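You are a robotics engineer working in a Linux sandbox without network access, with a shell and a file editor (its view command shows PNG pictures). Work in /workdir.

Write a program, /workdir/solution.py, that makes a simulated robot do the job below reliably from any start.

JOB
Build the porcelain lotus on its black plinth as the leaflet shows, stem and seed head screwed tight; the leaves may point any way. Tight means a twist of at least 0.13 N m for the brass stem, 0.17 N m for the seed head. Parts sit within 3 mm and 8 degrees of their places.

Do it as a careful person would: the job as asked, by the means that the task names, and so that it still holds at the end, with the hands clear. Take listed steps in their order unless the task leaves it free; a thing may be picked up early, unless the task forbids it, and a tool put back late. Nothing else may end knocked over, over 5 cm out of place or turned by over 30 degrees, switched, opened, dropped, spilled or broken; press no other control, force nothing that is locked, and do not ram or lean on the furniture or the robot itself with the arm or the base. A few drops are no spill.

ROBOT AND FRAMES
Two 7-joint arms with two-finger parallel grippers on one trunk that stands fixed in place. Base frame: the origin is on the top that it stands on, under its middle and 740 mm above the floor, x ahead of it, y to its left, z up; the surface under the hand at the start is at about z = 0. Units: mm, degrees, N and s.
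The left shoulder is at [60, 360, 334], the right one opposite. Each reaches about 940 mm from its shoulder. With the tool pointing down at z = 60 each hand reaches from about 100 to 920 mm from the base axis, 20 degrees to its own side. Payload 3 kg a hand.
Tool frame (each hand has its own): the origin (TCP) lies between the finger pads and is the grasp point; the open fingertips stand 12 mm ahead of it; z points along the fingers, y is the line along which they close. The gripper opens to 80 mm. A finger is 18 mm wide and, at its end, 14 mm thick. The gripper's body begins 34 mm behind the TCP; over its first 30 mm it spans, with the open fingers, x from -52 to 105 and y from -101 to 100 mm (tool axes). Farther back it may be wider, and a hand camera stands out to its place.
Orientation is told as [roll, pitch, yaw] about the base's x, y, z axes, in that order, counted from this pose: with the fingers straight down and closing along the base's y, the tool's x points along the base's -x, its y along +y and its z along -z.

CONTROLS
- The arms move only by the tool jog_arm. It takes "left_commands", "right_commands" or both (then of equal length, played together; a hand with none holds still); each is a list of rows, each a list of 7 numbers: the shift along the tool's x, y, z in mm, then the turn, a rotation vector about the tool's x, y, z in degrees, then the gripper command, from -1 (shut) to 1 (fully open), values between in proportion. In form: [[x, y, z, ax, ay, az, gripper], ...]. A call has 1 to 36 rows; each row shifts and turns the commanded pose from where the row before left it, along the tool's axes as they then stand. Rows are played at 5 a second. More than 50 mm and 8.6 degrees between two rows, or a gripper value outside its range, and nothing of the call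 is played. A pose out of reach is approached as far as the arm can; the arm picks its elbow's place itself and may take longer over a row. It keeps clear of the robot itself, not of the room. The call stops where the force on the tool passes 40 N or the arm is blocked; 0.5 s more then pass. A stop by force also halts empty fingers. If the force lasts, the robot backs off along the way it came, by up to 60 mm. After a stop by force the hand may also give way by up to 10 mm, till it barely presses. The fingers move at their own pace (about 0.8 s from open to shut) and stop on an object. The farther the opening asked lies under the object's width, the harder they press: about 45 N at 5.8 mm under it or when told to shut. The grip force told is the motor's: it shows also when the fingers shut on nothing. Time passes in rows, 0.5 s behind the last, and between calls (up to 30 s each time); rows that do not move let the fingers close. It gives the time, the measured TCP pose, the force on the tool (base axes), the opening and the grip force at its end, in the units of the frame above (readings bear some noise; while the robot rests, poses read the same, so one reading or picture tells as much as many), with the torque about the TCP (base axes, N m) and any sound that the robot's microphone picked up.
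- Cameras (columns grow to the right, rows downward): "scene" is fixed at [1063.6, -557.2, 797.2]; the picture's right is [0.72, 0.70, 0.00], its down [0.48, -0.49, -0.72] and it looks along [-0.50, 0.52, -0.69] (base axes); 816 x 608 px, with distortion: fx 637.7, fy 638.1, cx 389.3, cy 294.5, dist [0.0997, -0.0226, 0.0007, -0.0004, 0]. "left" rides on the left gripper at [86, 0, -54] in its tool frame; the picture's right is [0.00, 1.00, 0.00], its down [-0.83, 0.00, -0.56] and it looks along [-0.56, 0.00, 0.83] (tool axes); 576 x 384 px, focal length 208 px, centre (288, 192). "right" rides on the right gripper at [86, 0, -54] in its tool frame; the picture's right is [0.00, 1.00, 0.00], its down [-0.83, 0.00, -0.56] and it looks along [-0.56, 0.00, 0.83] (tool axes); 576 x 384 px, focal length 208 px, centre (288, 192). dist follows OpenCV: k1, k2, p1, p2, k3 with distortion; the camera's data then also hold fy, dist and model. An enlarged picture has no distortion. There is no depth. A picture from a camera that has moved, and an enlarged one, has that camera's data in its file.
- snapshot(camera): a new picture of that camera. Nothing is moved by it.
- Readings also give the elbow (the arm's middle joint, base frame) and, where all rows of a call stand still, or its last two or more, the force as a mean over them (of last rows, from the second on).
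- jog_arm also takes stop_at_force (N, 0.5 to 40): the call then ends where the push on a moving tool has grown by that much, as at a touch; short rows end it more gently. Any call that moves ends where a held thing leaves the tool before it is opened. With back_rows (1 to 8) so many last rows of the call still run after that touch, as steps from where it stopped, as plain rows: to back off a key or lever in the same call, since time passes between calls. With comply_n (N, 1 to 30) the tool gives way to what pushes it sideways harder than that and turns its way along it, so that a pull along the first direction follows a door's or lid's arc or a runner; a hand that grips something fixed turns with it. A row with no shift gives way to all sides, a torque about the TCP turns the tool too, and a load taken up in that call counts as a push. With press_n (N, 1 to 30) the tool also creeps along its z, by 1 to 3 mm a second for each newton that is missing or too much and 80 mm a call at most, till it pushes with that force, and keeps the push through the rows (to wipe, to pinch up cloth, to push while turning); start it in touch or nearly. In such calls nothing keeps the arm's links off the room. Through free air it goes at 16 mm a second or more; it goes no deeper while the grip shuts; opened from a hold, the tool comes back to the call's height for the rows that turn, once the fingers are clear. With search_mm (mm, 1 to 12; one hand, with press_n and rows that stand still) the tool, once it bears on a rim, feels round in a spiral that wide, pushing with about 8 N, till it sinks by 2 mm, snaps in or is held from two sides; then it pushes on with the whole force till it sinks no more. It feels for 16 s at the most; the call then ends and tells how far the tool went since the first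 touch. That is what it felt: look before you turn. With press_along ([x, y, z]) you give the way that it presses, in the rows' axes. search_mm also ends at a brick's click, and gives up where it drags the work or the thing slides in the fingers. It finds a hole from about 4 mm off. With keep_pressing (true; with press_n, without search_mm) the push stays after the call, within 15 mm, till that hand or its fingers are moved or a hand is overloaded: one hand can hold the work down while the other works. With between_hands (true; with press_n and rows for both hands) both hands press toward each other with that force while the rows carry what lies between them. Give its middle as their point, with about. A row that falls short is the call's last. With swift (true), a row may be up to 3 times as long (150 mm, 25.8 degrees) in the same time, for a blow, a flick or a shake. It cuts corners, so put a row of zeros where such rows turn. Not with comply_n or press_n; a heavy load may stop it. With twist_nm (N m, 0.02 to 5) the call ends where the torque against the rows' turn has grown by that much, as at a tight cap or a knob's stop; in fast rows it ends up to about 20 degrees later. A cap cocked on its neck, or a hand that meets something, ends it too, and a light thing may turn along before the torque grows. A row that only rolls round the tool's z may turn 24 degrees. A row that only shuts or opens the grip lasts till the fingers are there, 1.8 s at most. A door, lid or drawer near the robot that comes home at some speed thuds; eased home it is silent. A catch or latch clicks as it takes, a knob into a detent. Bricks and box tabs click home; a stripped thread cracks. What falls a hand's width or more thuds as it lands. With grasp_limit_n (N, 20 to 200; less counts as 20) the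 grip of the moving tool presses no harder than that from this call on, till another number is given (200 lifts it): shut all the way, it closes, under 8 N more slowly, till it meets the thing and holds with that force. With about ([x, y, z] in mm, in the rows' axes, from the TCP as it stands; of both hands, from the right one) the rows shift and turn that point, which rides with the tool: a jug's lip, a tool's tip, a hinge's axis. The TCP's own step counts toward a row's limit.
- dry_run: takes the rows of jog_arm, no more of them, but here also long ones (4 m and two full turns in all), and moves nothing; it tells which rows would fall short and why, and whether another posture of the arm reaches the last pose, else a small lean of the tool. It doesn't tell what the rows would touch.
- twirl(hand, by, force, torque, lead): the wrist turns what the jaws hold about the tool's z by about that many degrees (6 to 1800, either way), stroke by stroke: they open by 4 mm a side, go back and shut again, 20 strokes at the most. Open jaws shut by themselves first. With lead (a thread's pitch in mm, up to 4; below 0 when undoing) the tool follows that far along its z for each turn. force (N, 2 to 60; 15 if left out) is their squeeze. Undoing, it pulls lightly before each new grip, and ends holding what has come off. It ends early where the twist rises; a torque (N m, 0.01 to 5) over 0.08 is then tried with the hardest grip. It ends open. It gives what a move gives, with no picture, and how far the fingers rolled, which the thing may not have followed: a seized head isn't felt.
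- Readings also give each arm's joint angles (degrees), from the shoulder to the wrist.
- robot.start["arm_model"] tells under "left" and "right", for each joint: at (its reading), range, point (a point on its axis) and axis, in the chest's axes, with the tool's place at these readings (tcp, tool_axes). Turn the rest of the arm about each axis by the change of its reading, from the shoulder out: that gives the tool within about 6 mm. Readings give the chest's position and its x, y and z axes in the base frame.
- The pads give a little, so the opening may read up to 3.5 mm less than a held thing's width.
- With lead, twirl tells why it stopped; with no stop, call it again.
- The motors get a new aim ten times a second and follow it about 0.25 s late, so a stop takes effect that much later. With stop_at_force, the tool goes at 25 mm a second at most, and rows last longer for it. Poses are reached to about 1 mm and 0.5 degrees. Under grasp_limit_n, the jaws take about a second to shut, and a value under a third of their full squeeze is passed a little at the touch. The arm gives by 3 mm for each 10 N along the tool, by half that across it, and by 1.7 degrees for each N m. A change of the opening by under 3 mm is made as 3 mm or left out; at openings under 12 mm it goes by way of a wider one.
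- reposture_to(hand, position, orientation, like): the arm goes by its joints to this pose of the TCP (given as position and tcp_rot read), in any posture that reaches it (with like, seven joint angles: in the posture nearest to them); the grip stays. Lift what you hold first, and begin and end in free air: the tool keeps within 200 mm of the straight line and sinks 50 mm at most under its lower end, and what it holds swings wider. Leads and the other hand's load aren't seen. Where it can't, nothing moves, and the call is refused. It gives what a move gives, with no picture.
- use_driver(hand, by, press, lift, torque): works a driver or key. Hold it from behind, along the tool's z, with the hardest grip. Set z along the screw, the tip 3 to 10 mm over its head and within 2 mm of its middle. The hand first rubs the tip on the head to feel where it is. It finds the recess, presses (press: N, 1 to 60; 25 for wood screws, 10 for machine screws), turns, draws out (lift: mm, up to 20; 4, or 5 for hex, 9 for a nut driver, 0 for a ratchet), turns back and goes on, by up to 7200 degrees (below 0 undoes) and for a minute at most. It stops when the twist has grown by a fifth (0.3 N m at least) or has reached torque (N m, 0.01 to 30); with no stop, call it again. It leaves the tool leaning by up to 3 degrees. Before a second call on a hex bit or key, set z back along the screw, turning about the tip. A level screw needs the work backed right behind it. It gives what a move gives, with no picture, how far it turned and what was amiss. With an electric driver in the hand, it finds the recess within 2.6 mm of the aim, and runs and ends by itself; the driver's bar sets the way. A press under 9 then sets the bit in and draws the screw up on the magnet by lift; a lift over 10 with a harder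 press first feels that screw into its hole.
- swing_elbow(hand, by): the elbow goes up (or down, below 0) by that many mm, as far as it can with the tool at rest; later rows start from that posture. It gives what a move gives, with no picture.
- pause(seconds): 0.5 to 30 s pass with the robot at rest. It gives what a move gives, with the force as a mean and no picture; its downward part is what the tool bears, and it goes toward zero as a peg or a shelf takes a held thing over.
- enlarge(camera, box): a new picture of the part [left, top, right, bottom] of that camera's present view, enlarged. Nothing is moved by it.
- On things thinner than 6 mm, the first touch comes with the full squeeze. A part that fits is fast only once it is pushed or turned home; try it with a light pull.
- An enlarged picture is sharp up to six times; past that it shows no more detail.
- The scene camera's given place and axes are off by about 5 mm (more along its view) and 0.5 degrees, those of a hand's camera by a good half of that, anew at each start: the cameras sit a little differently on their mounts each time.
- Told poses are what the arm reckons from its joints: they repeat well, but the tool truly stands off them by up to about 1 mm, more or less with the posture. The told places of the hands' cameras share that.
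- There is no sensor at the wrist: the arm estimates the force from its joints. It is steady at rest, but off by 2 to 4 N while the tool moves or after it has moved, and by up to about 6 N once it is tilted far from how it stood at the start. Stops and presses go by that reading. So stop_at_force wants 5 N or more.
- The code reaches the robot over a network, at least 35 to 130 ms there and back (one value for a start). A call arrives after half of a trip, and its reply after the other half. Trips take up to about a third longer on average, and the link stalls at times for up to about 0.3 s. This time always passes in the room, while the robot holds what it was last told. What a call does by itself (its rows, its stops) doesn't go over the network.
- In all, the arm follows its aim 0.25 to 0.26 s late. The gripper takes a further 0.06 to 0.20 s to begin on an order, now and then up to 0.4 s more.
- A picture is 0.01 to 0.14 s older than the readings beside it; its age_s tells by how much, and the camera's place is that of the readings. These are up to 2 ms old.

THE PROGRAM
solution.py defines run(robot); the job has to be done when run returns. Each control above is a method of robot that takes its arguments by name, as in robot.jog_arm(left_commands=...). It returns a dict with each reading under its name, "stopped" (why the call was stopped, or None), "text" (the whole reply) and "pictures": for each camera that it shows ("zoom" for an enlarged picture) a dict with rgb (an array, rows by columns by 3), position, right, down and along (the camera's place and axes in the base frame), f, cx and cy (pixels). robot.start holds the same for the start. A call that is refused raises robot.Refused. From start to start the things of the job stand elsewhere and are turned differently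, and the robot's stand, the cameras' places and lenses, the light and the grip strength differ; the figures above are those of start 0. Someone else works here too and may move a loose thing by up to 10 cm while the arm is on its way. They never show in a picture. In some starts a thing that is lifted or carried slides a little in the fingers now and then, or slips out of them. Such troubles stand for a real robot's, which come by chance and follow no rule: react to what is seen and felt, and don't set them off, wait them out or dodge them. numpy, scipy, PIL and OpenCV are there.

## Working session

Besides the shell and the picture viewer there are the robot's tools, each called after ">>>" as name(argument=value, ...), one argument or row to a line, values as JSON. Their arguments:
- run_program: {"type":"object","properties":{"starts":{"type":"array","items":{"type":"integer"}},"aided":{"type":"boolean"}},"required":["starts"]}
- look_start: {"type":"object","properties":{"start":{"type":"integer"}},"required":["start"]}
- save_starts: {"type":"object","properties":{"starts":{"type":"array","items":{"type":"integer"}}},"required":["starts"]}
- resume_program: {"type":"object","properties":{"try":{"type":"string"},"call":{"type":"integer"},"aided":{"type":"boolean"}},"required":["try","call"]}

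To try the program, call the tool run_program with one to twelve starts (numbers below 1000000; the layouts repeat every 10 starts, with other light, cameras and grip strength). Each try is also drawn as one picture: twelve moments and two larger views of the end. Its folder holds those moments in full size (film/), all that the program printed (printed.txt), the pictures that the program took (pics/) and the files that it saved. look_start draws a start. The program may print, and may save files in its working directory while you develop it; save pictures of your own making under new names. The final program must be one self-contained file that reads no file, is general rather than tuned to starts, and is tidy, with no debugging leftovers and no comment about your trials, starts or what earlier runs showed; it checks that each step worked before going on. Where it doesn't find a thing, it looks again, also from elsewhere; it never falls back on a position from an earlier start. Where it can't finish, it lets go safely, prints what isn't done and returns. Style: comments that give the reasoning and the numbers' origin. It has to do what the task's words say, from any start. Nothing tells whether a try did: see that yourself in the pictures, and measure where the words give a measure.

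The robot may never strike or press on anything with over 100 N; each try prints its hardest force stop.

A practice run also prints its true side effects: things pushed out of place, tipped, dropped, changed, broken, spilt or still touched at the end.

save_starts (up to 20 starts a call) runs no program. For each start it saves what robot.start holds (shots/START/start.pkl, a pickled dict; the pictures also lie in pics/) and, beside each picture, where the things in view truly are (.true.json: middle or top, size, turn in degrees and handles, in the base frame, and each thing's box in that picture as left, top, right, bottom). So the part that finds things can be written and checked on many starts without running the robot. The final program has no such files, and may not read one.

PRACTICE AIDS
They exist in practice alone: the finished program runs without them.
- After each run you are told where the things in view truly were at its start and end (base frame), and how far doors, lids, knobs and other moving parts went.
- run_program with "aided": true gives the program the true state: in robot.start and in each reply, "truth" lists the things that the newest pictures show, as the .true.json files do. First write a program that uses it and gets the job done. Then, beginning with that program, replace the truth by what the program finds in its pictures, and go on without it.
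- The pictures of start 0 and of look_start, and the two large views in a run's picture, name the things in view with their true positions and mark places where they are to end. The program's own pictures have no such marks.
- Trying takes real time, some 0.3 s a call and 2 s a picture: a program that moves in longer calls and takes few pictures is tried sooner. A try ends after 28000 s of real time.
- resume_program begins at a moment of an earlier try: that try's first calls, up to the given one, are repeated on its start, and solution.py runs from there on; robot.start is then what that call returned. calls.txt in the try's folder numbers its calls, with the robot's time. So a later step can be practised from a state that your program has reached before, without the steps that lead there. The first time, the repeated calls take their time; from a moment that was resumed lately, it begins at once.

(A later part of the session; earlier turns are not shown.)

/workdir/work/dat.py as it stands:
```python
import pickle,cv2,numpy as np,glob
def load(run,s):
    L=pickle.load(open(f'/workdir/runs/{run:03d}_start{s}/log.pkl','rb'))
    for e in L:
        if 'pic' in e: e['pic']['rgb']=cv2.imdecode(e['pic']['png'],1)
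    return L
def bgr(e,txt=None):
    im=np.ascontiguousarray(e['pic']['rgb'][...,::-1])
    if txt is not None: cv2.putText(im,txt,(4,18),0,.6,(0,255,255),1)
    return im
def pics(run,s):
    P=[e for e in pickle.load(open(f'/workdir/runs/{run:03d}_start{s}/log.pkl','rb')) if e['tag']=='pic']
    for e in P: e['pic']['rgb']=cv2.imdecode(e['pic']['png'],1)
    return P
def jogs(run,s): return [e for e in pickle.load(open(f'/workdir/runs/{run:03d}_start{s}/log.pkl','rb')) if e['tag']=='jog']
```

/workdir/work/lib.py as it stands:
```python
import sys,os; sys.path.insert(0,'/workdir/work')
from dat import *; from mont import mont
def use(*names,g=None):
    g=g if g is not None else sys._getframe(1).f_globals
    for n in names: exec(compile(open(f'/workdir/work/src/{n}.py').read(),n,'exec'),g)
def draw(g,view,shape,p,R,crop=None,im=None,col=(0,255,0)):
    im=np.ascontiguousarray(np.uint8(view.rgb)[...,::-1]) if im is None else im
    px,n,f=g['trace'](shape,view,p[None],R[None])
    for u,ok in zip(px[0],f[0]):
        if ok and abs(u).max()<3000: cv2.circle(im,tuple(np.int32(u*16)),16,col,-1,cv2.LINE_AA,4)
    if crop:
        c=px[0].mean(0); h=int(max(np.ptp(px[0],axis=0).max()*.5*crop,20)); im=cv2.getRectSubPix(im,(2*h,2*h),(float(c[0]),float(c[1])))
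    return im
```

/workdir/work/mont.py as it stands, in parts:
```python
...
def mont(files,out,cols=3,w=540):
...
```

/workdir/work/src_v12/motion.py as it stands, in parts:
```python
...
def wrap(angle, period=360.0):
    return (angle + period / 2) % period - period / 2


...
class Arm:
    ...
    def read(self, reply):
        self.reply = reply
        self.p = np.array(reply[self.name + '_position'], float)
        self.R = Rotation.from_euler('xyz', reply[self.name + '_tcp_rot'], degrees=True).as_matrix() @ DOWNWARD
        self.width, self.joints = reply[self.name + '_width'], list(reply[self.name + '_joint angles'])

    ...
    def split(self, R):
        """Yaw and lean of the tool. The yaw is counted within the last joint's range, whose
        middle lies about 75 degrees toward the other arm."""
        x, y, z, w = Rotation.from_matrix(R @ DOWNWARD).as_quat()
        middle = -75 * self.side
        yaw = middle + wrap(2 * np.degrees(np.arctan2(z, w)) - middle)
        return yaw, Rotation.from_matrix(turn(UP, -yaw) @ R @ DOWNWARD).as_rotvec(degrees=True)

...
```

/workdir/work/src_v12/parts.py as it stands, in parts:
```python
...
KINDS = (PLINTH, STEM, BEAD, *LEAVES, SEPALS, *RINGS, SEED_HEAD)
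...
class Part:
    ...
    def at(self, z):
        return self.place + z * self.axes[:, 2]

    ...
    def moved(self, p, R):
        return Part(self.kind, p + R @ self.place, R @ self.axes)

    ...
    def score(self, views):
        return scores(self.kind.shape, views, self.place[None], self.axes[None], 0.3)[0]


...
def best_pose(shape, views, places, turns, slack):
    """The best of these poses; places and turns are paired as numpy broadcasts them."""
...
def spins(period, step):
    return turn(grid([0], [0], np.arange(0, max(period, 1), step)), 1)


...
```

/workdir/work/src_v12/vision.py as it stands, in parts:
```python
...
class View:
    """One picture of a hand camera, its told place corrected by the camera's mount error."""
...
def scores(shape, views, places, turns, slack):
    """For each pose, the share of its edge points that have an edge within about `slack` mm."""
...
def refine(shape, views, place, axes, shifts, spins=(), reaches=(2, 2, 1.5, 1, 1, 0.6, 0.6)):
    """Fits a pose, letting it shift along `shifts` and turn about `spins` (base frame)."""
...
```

```bash
cd /workdir/work; ls src; grep -l -i resume src/*.py; grep -n "true_up" ../runs/033_start141/log.txt | tail -3; grep -n "" ../runs/033_start141/calls.txt | head -3; awk '$2>660 && $2<720' ../runs/033_start141/calls.txt | grep -v jog | tr '\n' ';'; grep -n "== 11" -A32 ../runs/033_start141/log.txt | cut -c1-170
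```

```text
data1.py
dev.py
hand.py
job.py
motion.py
parts.py
vision.py
x_both.py
x_deep.py
x_dry.py
x_lay.py
x_sab.py
x_shuf.py
x_torque.py
226:[ 571.6]   #116 true_up 0.74 wide ring [470.6  -11.29 155.  ] ax [ 0.   0.  57.3] yaw 25.8 TRUE [471.0, -10.0, 175.0] yaw 116.0 tilt 4
247:[ 618.6]   #127 true_up 0.77 narrow ring [470.16 -11.39 170.  ] ax [ 0.   0.  57.3] yaw 42.3 TRUE [469.0, -11.0, 187.0] yaw -163.0 tilt 4
278:[ 684.8]   #142 true_up 0.42 smallest ring [470.65 -11.42 185.  ] ax [ 0.   0.  57.3] yaw 5.7 TRUE [470.0, -10.0, 197.0] yaw 66.0 tilt 4
1:1 1.4 s jog_arm
2:2 1.9 s enlarge
3:3 3.5 s jog_arm
500 660.8 s enlarge;510 672.9 s enlarge;511 673.4 s enlarge;513 675.1 s enlarge;521 685.3 s enlarge;523 689.1 s enlarge;529 700.0 s enlarge;537 711.7 s enlarge;262:[ 645.5] == 11 seed head elbows [[165.1, -369.1, 642.8], [143.0, 344.9, 650.1]]
263-[ 648.1]   #135 fit_plinth 0.68 plinth [469.85  -7.67   0.  ] ax [ 0.   0.  57.3] yaw 0.3 TRUE [470.0, -10.0, 21.0] yaw 90.0 tilt 0
264-[ 648.1]   #135 fit_plinth 0.37 plinth [469.76 -13.81   0.  ] ax [ 0.   0.  57.3] yaw -0.0 TRUE [470.0, -10.0, 21.0] yaw 90.0 tilt 0
265-[ 648.1]   #135 fit_plinth 0.68 plinth [469.85  -7.67   0.  ] ax [ 0.   0.  57.3] yaw 0.3 TRUE [470.0, -10.0, 21.0] yaw 90.0 tilt 0
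266-[ 653.7]   #137 recognise seed head at [392.  222.5  20. ] 0.75 seed head [395.3  224.44  10.  ] ax [ 0.  -0.  57.3] yaw 21.9 TRUE [395.0, 226.0, 23.0] yaw 176.0 tilt
267-[ 653.7]   grasp left [395.3  224.44  34.  ] 0 [0. 0. 0.] out [0. 0. 0.]
268-[ 660.3]   #138 line_up 0.65 seed head [395.76 225.35  10.  ] ax [ 0.  -0.  57.3] yaw 21.9 TRUE [395.0, 226.0, 23.0] yaw 176.0 tilt 0
269-[ 670.0]     picked seed head [ 0.12 -0.17 23.8 ] ax [  0.3    0.4  -57.29] yaw 128.2 w 26.0 30.9
270-[ 672.4]   #139 post [470.5  -10.81   0.  ] plinth [469.85  -7.67   0.  ]
271-[ 672.4]   #140 look_in_hand 0.69 seed head [525.21  14.97 224.29] ax [-0.78  0.36 57.29] yaw 44.2 TRUE [525.0, 16.0, 236.0] yaw -161.0 tilt 0
272-[ 672.4]     held seed head [ 0.43 -0.16 22.49] ax [  0.86   0.4  -57.3 ] yaw 123.9 w 26.0
273-[ 674.6]   #141 look_in_hand 0.71 seed head [470.6  -11.37 223.24] ax [-0.99 -0.2  57.3 ] yaw 44.7 TRUE [471.0, -10.0, 235.0] yaw -161.0 tilt 1
274-[ 674.6]     held seed head [ 0.59 -0.15 22.39] ax [  0.83   0.39 -57.3 ] yaw 107.6 w 26.0
275-[ 678.0]    jog thread left stopped in row 1 (left hand): the force on the tool changed  [] [] [470.5, -10.7, 231.0] [-2.5, 0.9, 0.2] 26.0
276-[ 678.0]   threaded base [469.89 -11.09 208.61] lowest 207.0 tcp [470.5 -10.7 231. ] 23 [ 0.1  0.3 -0. ] [-2.5, 0.9, 0.2]
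277-[ 680.1]     turn left 45 T [0.05, -0.09, -0.02] F [-3.8, 3.9, 0.7] 31.1 26.0 [470.5 -11.2 230.8]
278-[ 684.8]   #142 true_up 0.42 smallest ring [470.65 -11.42 185.  ] ax [ 0.   0.  57.3] yaw 5.7 TRUE [470.0, -10.0, 197.0] yaw 66.0 tilt 4
279-[ 688.6]   #143 fit_plinth 0.59 plinth [470.38 -11.33   0.  ] ax [ 0.   0.  57.3] yaw -0.3 TRUE [470.0, -10.0, 21.0] yaw 90.0 tilt 0
280-[ 688.6]   #143 fit_plinth 0.59 plinth [470.38 -11.33   0.  ] ax [ 0.   0.  57.3] yaw -0.3 TRUE [470.0, -10.0, 21.0] yaw 90.0 tilt 0
281-[ 688.6]   #143 fit_plinth 0.59 plinth [470.38 -11.33   0.  ] ax [ 0.   0.  57.3] yaw -0.3 TRUE [470.0, -10.0, 21.0] yaw 90.0 tilt 0
282-[ 693.5]    jog hold_plinth right stopped in row 8 (right hand): the force on the tool changed [] [] [470.0, -65.6, 42.9] [-1.5, -1.5, 1.9] 67.6
283-[ 695.3]   hold right [471.5 -64.9  42.6] [-0.9, -0.7, 23.4]
284-[ 699.5]   #144 look_at 0.67 seed head [469.76 -11.46 208.2 ] ax [ 0.   0.  57.3] yaw -0.7 TRUE [470.0, -10.0, 220.0] yaw 154.0 tilt 0
285-[ 706.8]     turn left 268 T [0.03, -0.18, -0.09] F [5.0, -0.4, 0.9] 30.3 25.3 [471.  -11.5 231.1]
286-[ 711.2]   #145 look_at 0.66 seed head [469.82 -11.52 207.2 ] ax [ 0.   0.  57.3] yaw 40.1 TRUE [470.0, -10.0, 219.0] yaw -114.0 tilt 0
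287-[ 711.2] ALL stroke lotus_plin:21/90/0 stem_bead:55/117/0 large_lotu:68/-3/4 stem_bead:119/124/4 small_lotu:101/-1/4 stem_bead:87/85/4 sepal_ring:134/89/4 widest_pet:
288-[ 718.4]     turn left 268 T [0.11, 0.07, -0.01] F [2.2, 0.1, 0.5] 31.0 25.3 [470.5 -11.1 230.1]
289-[ 722.5]   #146 look_at 0.63 seed head [469.74 -11.35 206.46] ax [ 0.   0.  57.3] yaw 29.6 TRUE [470.0, -10.0, 218.0] yaw -22.0 tilt 0
290-[ 722.5] ALL stroke lotus_plin:21/90/0 stem_bead:55/117/0 large_lotu:68/-3/4 stem_bead:119/124/4 small_lotu:101/-1/4 stem_bead:87/85/4 sepal_ring:134/89/4 widest_pet:
291-[ 729.7]     turn left 268 T [0.12, 0.1, -0.07] F [-3.4, 3.6, 3.0] 30.5 25.3 [470.3 -10.6 229.3]
292-[ 734.1]   #147 look_at 0.64 seed head [469.53 -11.8  205.81] ax [ 0.   0.  57.3] yaw 17.1 TRUE [470.0, -10.0, 217.0] yaw 69.0 tilt 0
293-[ 734.1] ALL stroke lotus_plin:21/90/0 stem_bead:55/117/0 large_lotu:68/-3/4 stem_bead:119/124/4 small_lotu:101/-1/4 stem_bead:87/85/4 sepal_ring:134/89/4 widest_pet:
294-[ 741.4]     turn left 268 T [0.06, 0.11, -0.14] F [4.3, 1.7, -0.4] 31.0 25.5 [471.  -11.6 228. ]
```

```bash
cd /workdir/work; grep -H TURN_RING ../runs/*/log.txt | grep -v smallest | cut -c1-120
```

```text
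../runs/020_start53/log.txt:[ 891.2]   TURN_RING sepal ring 4.2
../runs/020_start53/log.txt:[ 903.4]   TURN_RING sepal ring 7.0
../runs/020_start53/log.txt:[ 915.8]   TURN_RING sepal ring 9.6
../runs/020_start53/log.txt:[ 928.2]   TURN_RING sepal ring 8.2
../runs/020_start53/log.txt:[ 940.6]   TURN_RING sepal ring 8.5
../runs/020_start54/log.txt:[ 678.5]   TURN_RING narrow ring 4.8
../runs/020_start56/log.txt:[ 518.7]   TURN_RING widest ring -4.0
../runs/020_start58/log.txt:[ 641.9]   TURN_RING narrow ring -4.5
../runs/021_start1000/log.txt:[ 823.5]   TURN_RING widest ring -21.0
../runs/021_start1000/log.txt:[1672.0]   TURN_RING widest ring 17.6
../runs/021_start1000/log.txt:[1683.7]   TURN_RING widest ring -12.3
../runs/021_start1001/log.txt:[ 834.4]   TURN_RING sepal ring -23.0
../runs/021_start1003/log.txt:[ 710.5]   TURN_RING sepal ring -12.6
../runs/021_start1004/log.txt:[ 664.1]   TURN_RING sepal ring -17.5
../runs/021_start1004/log.txt:[ 722.9]   TURN_RING sepal ring 26.8
```

```bash
cd /workdir/work; python3 - <<'E'
import glob,re
for f in sorted(glob.glob('../runs/0[23]*/log.txt')):
    L=open(f).read().split('\n')
    for i,l in enumerate(L):
        m=re.search(r'picked (widest|wide|narrow) ring \[.*?\] ax \[(.*?)\]',l)
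        if m and abs(float(m.group(2).split()[0]))>8:
            print(f[8:-8],l[:110])
            for k in L[i+1:i+14]:
                if '==' in k or 'grasp' in k: break
                if re.search('look_in_hand|held|threaded|SETBACK',k): print('      ',re.sub(r'\s+',' ',k)[:150])
E
```

```text
020_start56 [ 485.5]     picked widest ring [-5.67 -0.03 20.6 ] ax [ 14.01   0.07 -55.56] yaw 37.9 w 17.2 21.6
       [ 488.5] #105 look_in_hand 0.42 widest ring [530.12 47.45 232.96] ax [-5.05 -0.99 57.06] yaw 46.1 TRUE [527.0, 47.0, 254.0] yaw -135.0 tilt 1
       [ 488.5] held widest ring [-7.82 -0.81 20.02] ax [ 18.88 -0.02 -54.09] yaw 37.2 w 17.2
       [ 491.4] #107 look_in_hand 0.42 widest ring [469.66 40.1 222.65] ax [-4.94 -0.53 57.08] yaw 46.6 TRUE [467.0, 40.0, 244.0] yaw -134.0 tilt 1
       [ 491.4] held widest ring [-8.04 -1.14 20.57] ax [ 18.65 -0.02 -54.16] yaw 37.3 w 17.2
       [ 502.5] threaded base [470.58 40.43 168.73] lowest 157.3 tcp [469.4 41.4 190.8] 9 [ 0. 18.7 -0. ] [2.0, -1.5, -0.3]
021_start1000 [1171.4]     picked narrow ring [ 8.93 -0.04 20.34] ax [-21.37   0.09 -53.16] yaw -173.4 w 16.8 34.3
       [1175.0] #259 look_in_hand 0.10 narrow ring [509.69 -43.48 231.5 ] ax [ 15.25 -13.58 53.54] yaw -172.0 TRUE [510.0, -44.0, 249.0] yaw 145.0 tilt 1
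       [1175.0] SETBACK in look_in_hand the narrow ring cannot be made out in the hand
021_start1001 [1387.7]     picked narrow ring [ 9.7   0.   19.92] ax [-21.37  -0.   -53.16] yaw -168.1 w 16.8 42.3
       [1392.3] #339 look_in_hand 0.38 narrow ring [531.47 -17.48 231.76] ax [ 0.19 -0.12 57.3 ] yaw -165.1 TRUE [532.0, -19.0, 248.0] yaw -61.0 tilt 1
       [1392.3] held narrow ring [ 9.77 0. 20. ] ax [-21.48 -0. -53.12] yaw -164.6 w 16.8
       [1395.1] #341 look_in_hand 0.40 narrow ring [470.67 -16.96 222.97] ax [-0.78 0.05 57.29] yaw -162.6 TRUE [471.0, -19.0, 240.0] yaw -61.0 tilt 1
       [1395.1] held narrow ring [ 9.62 -0. 20.1 ] ax [-20.87 0. -53.36] yaw -162.5 w 16.8
       [1400.8] threaded base [470.18 -16.46 156.78] lowest 157.4 tcp [471.8 -16.6 179. ] -6 [ -0.1 -21.4 -0. ] [1.6, -1.3, 1.7]
021_start1003 [ 991.0]     picked narrow ring [ 9.57 -0.13 18.04] ax [-21.17   0.36 -53.24] yaw -154.6 w 16.9 32.0
       [ 994.7] #219 look_in_hand 0.30 narrow ring [516. 20.8 234.81] ax [ 9.05 7.38 56.1 ] yaw -69.5 TRUE [522.0, 23.0, 249.0] yaw -14.0 tilt 7
       [ 994.7] held narrow ring [12.44 -0.13 16.77] ax [-31.86 0.35 -47.62] yaw -109.0 w 16.9
       [ 997.5] #221 look_in_hand 0.44 narrow ring [468.15 -13.23 223.27] ax [10.47 7.96 55.77] yaw -19.3 TRUE [475.0, -11.0, 237.0] yaw -15.0 tilt 8
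       [ 997.5] held narrow ring [12.54 -0.12 16.51] ax [-32.59 0.35 -47.14] yaw -58.0 w 16.9
       [1014.0] threaded base [468.54 -14.83 178.79] lowest 179.7 tcp [469.2 -14.2 199.5] 45 [ 0.44 -34.7 0. ] [1.1, -0.7, 0.0]
021_start1004 [ 745.5]     picked wide ring [ 7.7   0.04 20.4 ] ax [-21.65  -0.09 -53.05] yaw 153.6 w 16.9 43.1
       [ 748.7] #150 look_in_hand 0.37 wide ring [520.84 -48.02 233.13] ax [ 0.16 -0.51 57.29] yaw 114.4 TRUE [520.0, -48.0, 252.0] yaw -155.0 tilt 1
       [ 748.7] held wide ring [ 7.59 0.04 19.62] ax [-22.33 -0.1 -52.76] yaw 153.5 w 16.9
       [ 751.5] #152 look_in_hand 0.37 wide ring [470.22 -9.94 223.24] ax [ 0.83 -0.49 57.28] yaw 114.5 TRUE [469.0, -10.0, 242.0] yaw -155.0 tilt 1
       [ 751.5] held wide ring [ 7.6 0.03 19.58] ax [-22.42 -0.09 -52.72] yaw 153.6 w 16.9
       [ 757.3] threaded base [469.43 -10.01 157.71] lowest 156.8 tcp [468.9 -9.5 178.7] -39 [ -0.28 -23.2 -0. ] [0.6, 3.1, 0.0]
021_start1006 [ 523.7]     picked widest ring [-4.88  0.07 20.76] ax [ 13.87  -0.19 -55.59] yaw 36.2 w 16.8 27.0
       [ 527.0] SETBACK in thread the widest ring slipped out
021_start1007 [ 654.9]     picked wide ring [ 8.43  0.07 18.29] ax [-21.42  -0.19 -53.14] yaw -2.0 w 16.6 36.5
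       [ 655.8] #133 look_in_hand 0.04 wide ring [522.71 20.21 232.84] ax [ 0.31 0.18 57.29] yaw 27.6 TRUE [524.0, 21.0, 253.0] yaw 118.0 tilt 2
       [ 655.8] SETBACK in look_in_hand the wide ring cannot be made out in the hand
021_start1007 [ 701.1]     picked wide ring [-5.03 -0.03 17.87] ax [ 13.58   0.09 -55.66] yaw -159.7 w 16.9 37.1
       [ 706.5] #142 look_in_hand 0.48 wide ring [531.21 -2.08 236.12] ax [-0.87 0.13 57.29] yaw -152.9 TRUE [532.0, -2.0, 254.0] yaw -63.0 tilt 2
       [ 706.5] held wide ring [-5.29 -0.03 18.33] ax [ 14.13 0.08 -55.53] yaw -159.1 w 16.9
       [ 709.4] #144 look_in_hand 0.47 wide ring [470.47 -10.18 223.03] ax [-0.55 0.11 57.3 ] yaw -153.2 TRUE [471.0, -10.0, 240.0] yaw -64.0 tilt 2
       [ 709.4] held wide ring [-5.33 -0.03 18.24] ax [ 14.35 0.08 -55.49] yaw -159.3 w 16.9
       [ 714.9] threaded base [470.02 -9.98 161.41] lowest 161.5 tcp [469.4 -10.1 180.4] 5 [ 0.29 14.4 0. ] [-0.7, -0.5, -0.9]
022_start76 [ 495.2]     picked widest ring [-5.42 -0.02 20.45] ax [ 13.72   0.05 -55.63] yaw 37.7 w 16.9 30.8
       [ 498.2] #95 look_in_hand 0.49 widest ring [530.96 52.61 231.86] ax [-1.69 -0.18 57.27] yaw 46.6 TRUE [528.0, 53.0, 256.0] yaw -134.0 tilt 1
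       [ 498.2] held widest ring [-6.24 -0.02 21.97] ax [ 15.3 0.05 -55.21] yaw 37.3 w 16.9
       [ 501.2] #97 look_in_hand 0.52 widest ring [470.26 39.7 223.15] ax [-1.59 -0.06 57.27] yaw 46.7 TRUE [468.0, 40.0, 247.0] yaw -133.0 tilt 1
       [ 501.2] held widest ring [-6.25 -0.02 21.92] ax [ 15.38 0.05 -55.19] yaw 37.3 w 16.9
       [ 505.3] threaded base [471.27 39.5 194.11] lowest 156.4 tcp [470.9 39.5 216.9] 10 [-0.1 15. 0. ] [0.7, 1.1, 0.4]
023_start2000 [ 310.4]     picked widest ring [-4.89  0.08 19.15] ax [ 14.07  -0.23 -55.54] yaw -0.8 w 16.8 42.0
       [ 310.4] #68 look_in_hand 0.51 widest ring [355.34 410.4 235.67] ax [-16.52 4.23 54.7 ] yaw 44.6 TRUE [349.0, 412.0, 256.0] yaw 1.0 tilt 20
       [ 310.4] held widest ring [-4.28 0.08 19.3 ] ax [ 11.75 -0.23 -56.07] yaw 43.4 w 16.8
024_start2002 [ 920.6]     picked wide ring [-5.61 -0.19 19.94] ax [ 13.91   0.52 -55.58] yaw 118.3 w 16.9 39.5
       [ 920.6] #190 look_in_hand 0.51 wide ring [662.19 244.23 235.06] ax [23.11 0.15 52.43] yaw 4.6 TRUE [672.0, 246.0, 253.0] yaw 4.0 tilt 25
       [ 920.6] held wide ring [-5.58 -0.2 21.27] ax [ 12.59 0.52 -55.89] yaw 118.7 w 16.9
024_start2004 [ 830.5]     picked wide ring [-5.    0.03 18.74] ax [ 14.07  -0.07 -55.54] yaw 150.3 w 17.2 23.0
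       [ 830.5] #171 look_in_hand 0.68 wide ring [681.61 230.48 236.96] ax [20.79 -0.26 53.39] yaw 32.0 TRUE [689.0, 230.0, 255.0] yaw -15.0 tilt 23
       [ 830.5] held wide ring [-4.77 0.03 19.52] ax [ 12.53 -0.08 -55.92] yaw 151.2 w 17.2
024_start2006 [ 198.7]     picked widest ring [-4.91 -0.02 18.34] ax [ 14.12   0.05 -55.53] yaw 7.7 w 17.0 36.0
       [ 198.7] #49 look_in_hand 0.58 widest ring [356.73 420.67 237.16] ax [-19.7 -0.56 53.8 ] yaw 72.4 TRUE [350.0, 421.0, 257.0] yaw -151.0 tilt 21
       [ 198.7] held widest ring [-5.08 -0.02 19.06] ax [ 14.07 0.05 -55.55] yaw 52.6 w 17.0
024_start2006 [ 412.2]     picked widest ring [-4.87  0.04 18.88] ax [ 13.76  -0.12 -55.62] yaw 34.6 w 17.0 36.1
       [ 412.2] #98 look_in_hand 0.44 widest ring [349.94 420.4 235.21] ax [-14.91 -1.32 55.31] yaw 35.2 TRUE [345.0, 420.0, 256.0] yaw -144.0 tilt 17
       [ 412.2] held widest ring [-4.71 0.04 19.75] ax [ 12.43 -0.12 -55.94] yaw 34.6 w 17.0
025_start2010 [ 714.9]     picked widest ring [ 7.69 -0.01 19.43] ax [-21.42   0.03 -53.14] yaw 148.4 w 17.0 22.3
       [ 714.9] #158 look_in_hand 0.19 widest ring [359.73 369.53 237.8 ] ax [-20.73 -1.66 53.38] yaw 9.8 TRUE [352.0, 368.0, 251.0] yaw 52.0 tilt 20
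       [ 714.9] SETBACK in look_in_hand the widest ring cannot be made out in the hand
025_start2010 [ 762.1]     picked widest ring [ 8.33  0.04 19.34] ax [-21.41  -0.1  -53.15] yaw 175.6 w 17.0 22.0
       [ 762.1] #165 look_in_hand 0.06 widest ring [358.14 369.24 237.38] ax [-19.74 -0.59 53.78] yaw 23.2 TRUE [351.0, 370.0, 254.0] yaw 52.0 tilt 20
       [ 762.1] SETBACK in look_in_hand the widest ring cannot be made out in the hand
025_start2010 [ 824.7]     picked widest ring [-6.03  0.02 19.4 ] ax [ 13.75  -0.06 -55.62] yaw -25.6 w 17.3 22.0
       [ 824.7] #177 look_in_hand 0.49 widest ring [357.23 366.64 235.34] ax [-17.5 1.05 54.54] yaw 6.9 TRUE [349.0, 367.0, 257.0] yaw 52.0 tilt 19
       [ 824.7] held widest ring [-5.81 0.02 20.24] ax [ 12.2 -0.06 -55.97] yaw -23.2 w 17.3
025_start86 [ 437.0]     picked widest ring [-5.04  0.16 20.52] ax [ 14.06  -0.44 -55.54] yaw 13.8 w 17.3 29.1
       [ 440.2] #88 look_in_hand 0.63 widest ring [520.16 72.1 222.18] ax [-0.06 -0.94 57.29] yaw 89.5 TRUE [519.0, 72.0, 244.0] yaw -136.0 tilt 1
       [ 440.2] held widest ring [-5.18 0.16 20.75] ax [ 14.35 -0.43 -55.46] yaw 57.4 w 17.3
       [ 442.1] #89 look_in_hand 0.62 widest ring [469.38 38.63 222.48] ax [-0.05 0.09 57.29] yaw 90.7 TRUE [468.0, 39.0, 244.0] yaw -135.0 tilt 1
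       [ 442.1] held widest ring [-5.2 0.16 20.73] ax [ 14.44 -0.43 -55.43] yaw 57.7 w 17.3
       [ 446.1] threaded base [469.66 39.46 157.83] lowest 157.8 tcp [469.8 39.6 179.2] 29 [-0.59 14.6 -0. ] [-1.2, -1.0, 0.0]
026_start96 [ 467.0]     picked widest ring [-5.26 -0.04 20.53] ax [ 14.06   0.11 -55.54] yaw 17.9 w 17.2 27.8
       [ 470.2] #88 look_in_hand 0.61 widest ring [523.27 72.73 222.68] ax [ 0.06 -0.18 57.29] yaw 90.5 TRUE [523.0, 73.0, 244.0] yaw -134.0 tilt 1
       [ 470.2] held widest ring [-5.17 -0.04 20.1 ] ax [ 14.13 0.11 -55.52] yaw 61.2 w 17.2
       [ 472.3] #89 look_in_hand 0.59 widest ring [468.79 39.29 222.9 ] ax [-0.67 -0.29 57.28] yaw 92.5 TRUE [468.0, 40.0, 244.0] yaw -132.0 tilt 1
       [ 472.3] held widest ring [-5.31 -0.04 20.01] ax [ 14.74 0.11 -55.35] yaw 61.0 w 17.2
       [ 478.1] threaded base [470.21 40.26 159.29] lowest 158.5 tcp [470.2 40.3 180. ] 32 [ 0. 14.9 -0. ] [-0.2, -1.0, -3.8]
029_start126 [ 498.7]     picked widest ring [-5.38  0.11 18.88] ax [ 13.91  -0.32 -55.58] yaw 14.7 w 16.9 39.3
       [ 501.9] #90 look_in_hand 0.63 widest ring [522.72 71.2 222.66] ax [ 0.96 0.15 57.29] yaw 47.1 TRUE [524.0, 72.0, 244.0] yaw -133.0 tilt 1
       [ 501.9] held widest ring [-5.22 0.11 19.08] ax [ 13.13 -0.32 -55.77] yaw 14.9 w 16.9
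       [ 504.3] #91 look_in_hand 0.65 widest ring [468.73 38.97 223.03] ax [-0.63 -0.4 57.3 ] yaw 91.9 TRUE [469.0, 40.0, 244.0] yaw -133.0 tilt 2
       [ 504.3] held widest ring [-5.4 0.11 19.02] ax [ 13.83 -0.33 -55.61] yaw 60.2 w 16.9
       [ 510.4] threaded base [468.65 38.95 160.63] lowest 160.6 tcp [468.1 38.7 180.4] 30 [-0.49 14.1 -0. ] [-2.8, -1.1, -1.2]
030_start4006 [ 452.6]     picked widest ring [-5.26 -0.02 18.87] ax [ 13.8    0.05 -55.61] yaw 17.2 w 17.0 31.9
       [ 455.7] #88 look_in_hand 0.61 widest ring [521.44 70.86 222.33] ax [-0.61 -0.65 57.28] yaw 47.5 TRUE [522.0, 71.0, 243.0] yaw -133.0 tilt 2
       [ 455.7] held widest ring [-5.51 -0.02 19.17] ax [ 14.43 0.05 -55.43] yaw 18.4 w 17.0
       [ 457.8] #89 look_in_hand 0.59 widest ring [469.91 40.26 222.75] ax [-0.07 -0.14 57.27] yaw 91.8 TRUE [470.0, 40.0, 244.0] yaw -133.0 tilt 1
       [ 457.8] held widest ring [-5.57 -0.02 19.16] ax [ 14.65 0.05 -55.36] yaw 63.1 w 17.0
       [ 463.4] threaded base [468.94 40.05 160.35] lowest 160.6 tcp [468.5 39.9 180.3] 29 [-0.2 14.9 -0. ] [0.4, -0.2, -0.6]
031_start136 [ 456.5]     picked widest ring [-5.05  0.07 19.74] ax [ 13.96  -0.2  -55.57] yaw 15.7 w 17.3 23.9
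       [ 459.6] #88 look_in_hand 0.67 widest ring [519.96 75.6 220.5 ] ax [-0.52 -0.73 57.29] yaw 47.0 TRUE [519.0, 75.0, 244.0] yaw -133.0 tilt 0
       [ 459.6] held widest ring [-5.69 0.08 21.51] ax [ 14.68 -0.2 -55.39] yaw 16.0 w 17.3
       [ 461.7] #89 look_in_hand 0.68 widest ring [469.22 40. 222.43] ax [-0.06 0.06 57.31] yaw 47.3 TRUE [468.0, 39.0, 246.0] yaw -133.0 tilt 1
       [ 461.7] held widest ring [-5.67 0.08 21.5 ] ax [ 14.62 -0.21 -55.42] yaw 16.4 w 17.3
       [ 467.5] threaded base [469.51 41.07 156.77] lowest 156.9 tcp [469.5 41.1 179. ] 28 [-0.29 14.8 -0. ] [0.9, -1.5, -0.5]
031_start4026 [ 496.6]     picked widest ring [-5.35 -0.13 20.46] ax [ 13.84   0.35 -55.6 ] yaw 20.0 w 17.2 26.1
       [ 499.8] #96 look_in_hand 0.65 widest ring [522.35 70.4 222.52] ax [-0.76 0.18 57.29] yaw 47.4 TRUE [522.0, 71.0, 244.0] yaw -133.0 tilt 1
       [ 499.8] held widest ring [-5.48 -0.13 20.5 ] ax [ 14.26 0.35 -55.49] yaw 20.2 w 17.2
       [ 501.9] #97 look_in_hand 0.65 widest ring [470.13 38.97 223.18] ax [ 0.22 0.08 57.3 ] yaw 47.1 TRUE [470.0, 40.0, 244.0] yaw -133.0 tilt 0
       [ 501.9] held widest ring [-5.41 -0.13 20.52] ax [ 13.99 0.35 -55.57] yaw 20.4 w 17.2
       [ 507.6] threaded base [469.98 38.97 159.08] lowest 159.2 tcp [469.7 38.8 180.3] 29 [ 0.39 13.9 -0. ] [0.9, 0.3, -1.4]
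033_start146 [ 476.8]     picked widest ring [-5.39 -0.04 19.82] ax [ 13.58   0.12 -55.66] yaw 18.5 w 17.2 37.8
       [ 480.0] #88 look_in_hand 0.57 widest ring [521.27 73.55 223.23] ax [ 0.94 0.61 57.29] yaw 46.8 TRUE [522.0, 74.0, 244.0] yaw -134.0 tilt 0
       [ 480.0] held widest ring [-5.07 -0.05 19.88] ax [ 12.38 0.13 -55.95] yaw 18.7 w 17.2
       [ 482.3] #89 look_in_hand 0.57 widest ring [469.66 40.82 222.85] ax [ 0.21 0.3 57.3 ] yaw 46.8 TRUE [470.0, 41.0, 244.0] yaw -134.0 tilt 1
       [ 482.3] held widest ring [-5.07 -0.05 19.93] ax [ 12.33 0.13 -55.96] yaw 18.7 w 17.2
       [ 488.3] threaded base [470.26 41.49 159.74] lowest 159.7 tcp [469.7 41.2 180.3] 28 [ 0.1 12.5 -0. ] [-1.0, 2.0, 1.3]
033_start4026 [ 456.7]     picked widest ring [-5.    0.08 21.61] ax [ 13.92  -0.2  -55.58] yaw 16.2 w 17.2 26.0
       [ 459.9] #88 look_in_hand 0.57 widest ring [523.58 70.84 221.79] ax [ 0.05 -0.08 57.29] yaw 46.8 TRUE [522.0, 71.0, 245.0] yaw -136.0 tilt 2
       [ 459.9] held widest ring [-5.09 0.08 21.92] ax [ 13.97 -0.2 -55.56] yaw 17.8 w 17.2
       [ 461.9] #89 look_in_hand 0.60 widest ring [469.8 39.82 223.18] ax [-1.01 -0.36 57.28] yaw 89.3 TRUE [468.0, 40.0, 246.0] yaw -138.0 tilt 2
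       [ 461.9] held widest ring [-5.24 0.08 21.83] ax [ 14.58 -0.19 -55.4 ] yaw 61.9 w 17.2
       [ 478.2] threaded base [470.66 40.7 157.15] lowest 156.8 tcp [471. 40.9 179.6] 26 [-0.29 14.5 0. ] [3.7, -0.1, 1.0]
```

```bash
cd /workdir/work; cat > t_asl.py <<'E'
from lib import *
use('motion','vision','parts')
NAMES={'widest ring':'widest','wide ring':'wide p','narrow ring':'narrow'}
K={k.name:k for k in KINDS}; ims=[]
for run,s,ns in [(21,1000,[259]),(21,1001,[339,341]),(21,1003,[219]),(21,1004,[150,152]),(21,1007,[133]),(25,2010,[158,165]),(33,146,[88]),(33,141,[])]:
    P=pics(run,s)
    if not ns: ns=[e['n'] for e in P if e['ctx'].endswith('look_in_hand') and e['held'][0] in NAMES][::2]
    for n in ns:
        e=P[n]; view=View(e['pic'],e['mount']); kind=K[e['held'][0]]
        was=Part(kind,*e['held'][1:]).moved(e['p'],e['R']); up=was.axes[:,2]
        shape=kind.shape[48:]
        guess=best_pose(shape,[view],was.place+np.outer(np.arange(-7,3.),up)[:,None],was.axes@spins(kind.period,2),1.5)
        part=Part(kind,*refine(shape,[view],*guess,up,up))
        t=[t for t in e['truth'] if NAMES[kind.name] in t['name']][0]
        print(run,s,n,kind.name,'score %.2f petals %.2f'%(part.score([view]),scores(shape,[view],part.place[None],part.axes[None],.3)[0]),'slide %.1f'%((part.place-was.place)@up),'yaw err %.1f'%wrap(part.yaw-t['yaw'],kind.period),'turn %.1f'%wrap(part.yaw-was.yaw,kind.period),'z err %.1f'%(part.at(kind.top/2)[2]-t['centre'][2]),'tilt',round(part.tilt),t['tilt'])
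        ims.append(draw(globals(),view,kind.shape,part.place,part.axes))
mont(ims,'a.png',4,400)
E
python3 t_asl.py
```

```text
21 1000 259 narrow ring score 0.27 petals 0.38 slide -0.3 yaw err 0.7 turn 0.3 z err -0.3 tilt 0 1
21 1001 339 narrow ring score 0.31 petals 0.35 slide 0.8 yaw err -0.3 turn 4.5 z err 0.7 tilt 0 1
21 1001 341 narrow ring score 0.25 petals 0.30 slide 0.2 yaw err -0.7 turn 0.1 z err -0.8 tilt 0 1
21 1003 219 narrow ring score 0.35 petals 0.39 slide 0.2 yaw err 7.7 turn 5.2 z err 1.9 tilt 0 7
21 1004 150 wide ring score 0.36 petals 0.43 slide -0.7 yaw err -1.2 turn -0.6 z err -0.8 tilt 0 1
21 1004 152 wide ring score 0.36 petals 0.43 slide -1.6 yaw err -1.7 turn -1.2 z err -0.9 tilt 1 1
21 1007 133 wide ring score 0.24 petals 0.34 slide -0.4 yaw err -1.3 turn 0.6 z err 1.1 tilt 0 2
25 2010 158 widest ring score 0.35 petals 0.45 slide -3.2 yaw err -4.2 turn -5.4 z err 1.1 tilt 20 20
25 2010 165 widest ring score 0.32 petals 0.44 slide -0.9 yaw err -1.6 turn 0.6 z err -0.1 tilt 20 20
33 146 88 widest ring score 0.40 petals 0.44 slide -0.9 yaw err 0.7 turn 0.3 z err -0.2 tilt 0 0
33 141 88 widest ring score 0.39 petals 0.46 slide -0.5 yaw err -0.2 turn -0.3 z err -0.9 tilt 0 0
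33 141 108 wide ring score 0.39 petals 0.48 slide -0.1 yaw err 0.6 turn -0.2 z err -0.6 tilt 0 0
33 141 119 narrow ring score 0.43 petals 0.51 slide -0.2 yaw err -0.5 turn -0.8 z err -0.5 tilt 0 0
```

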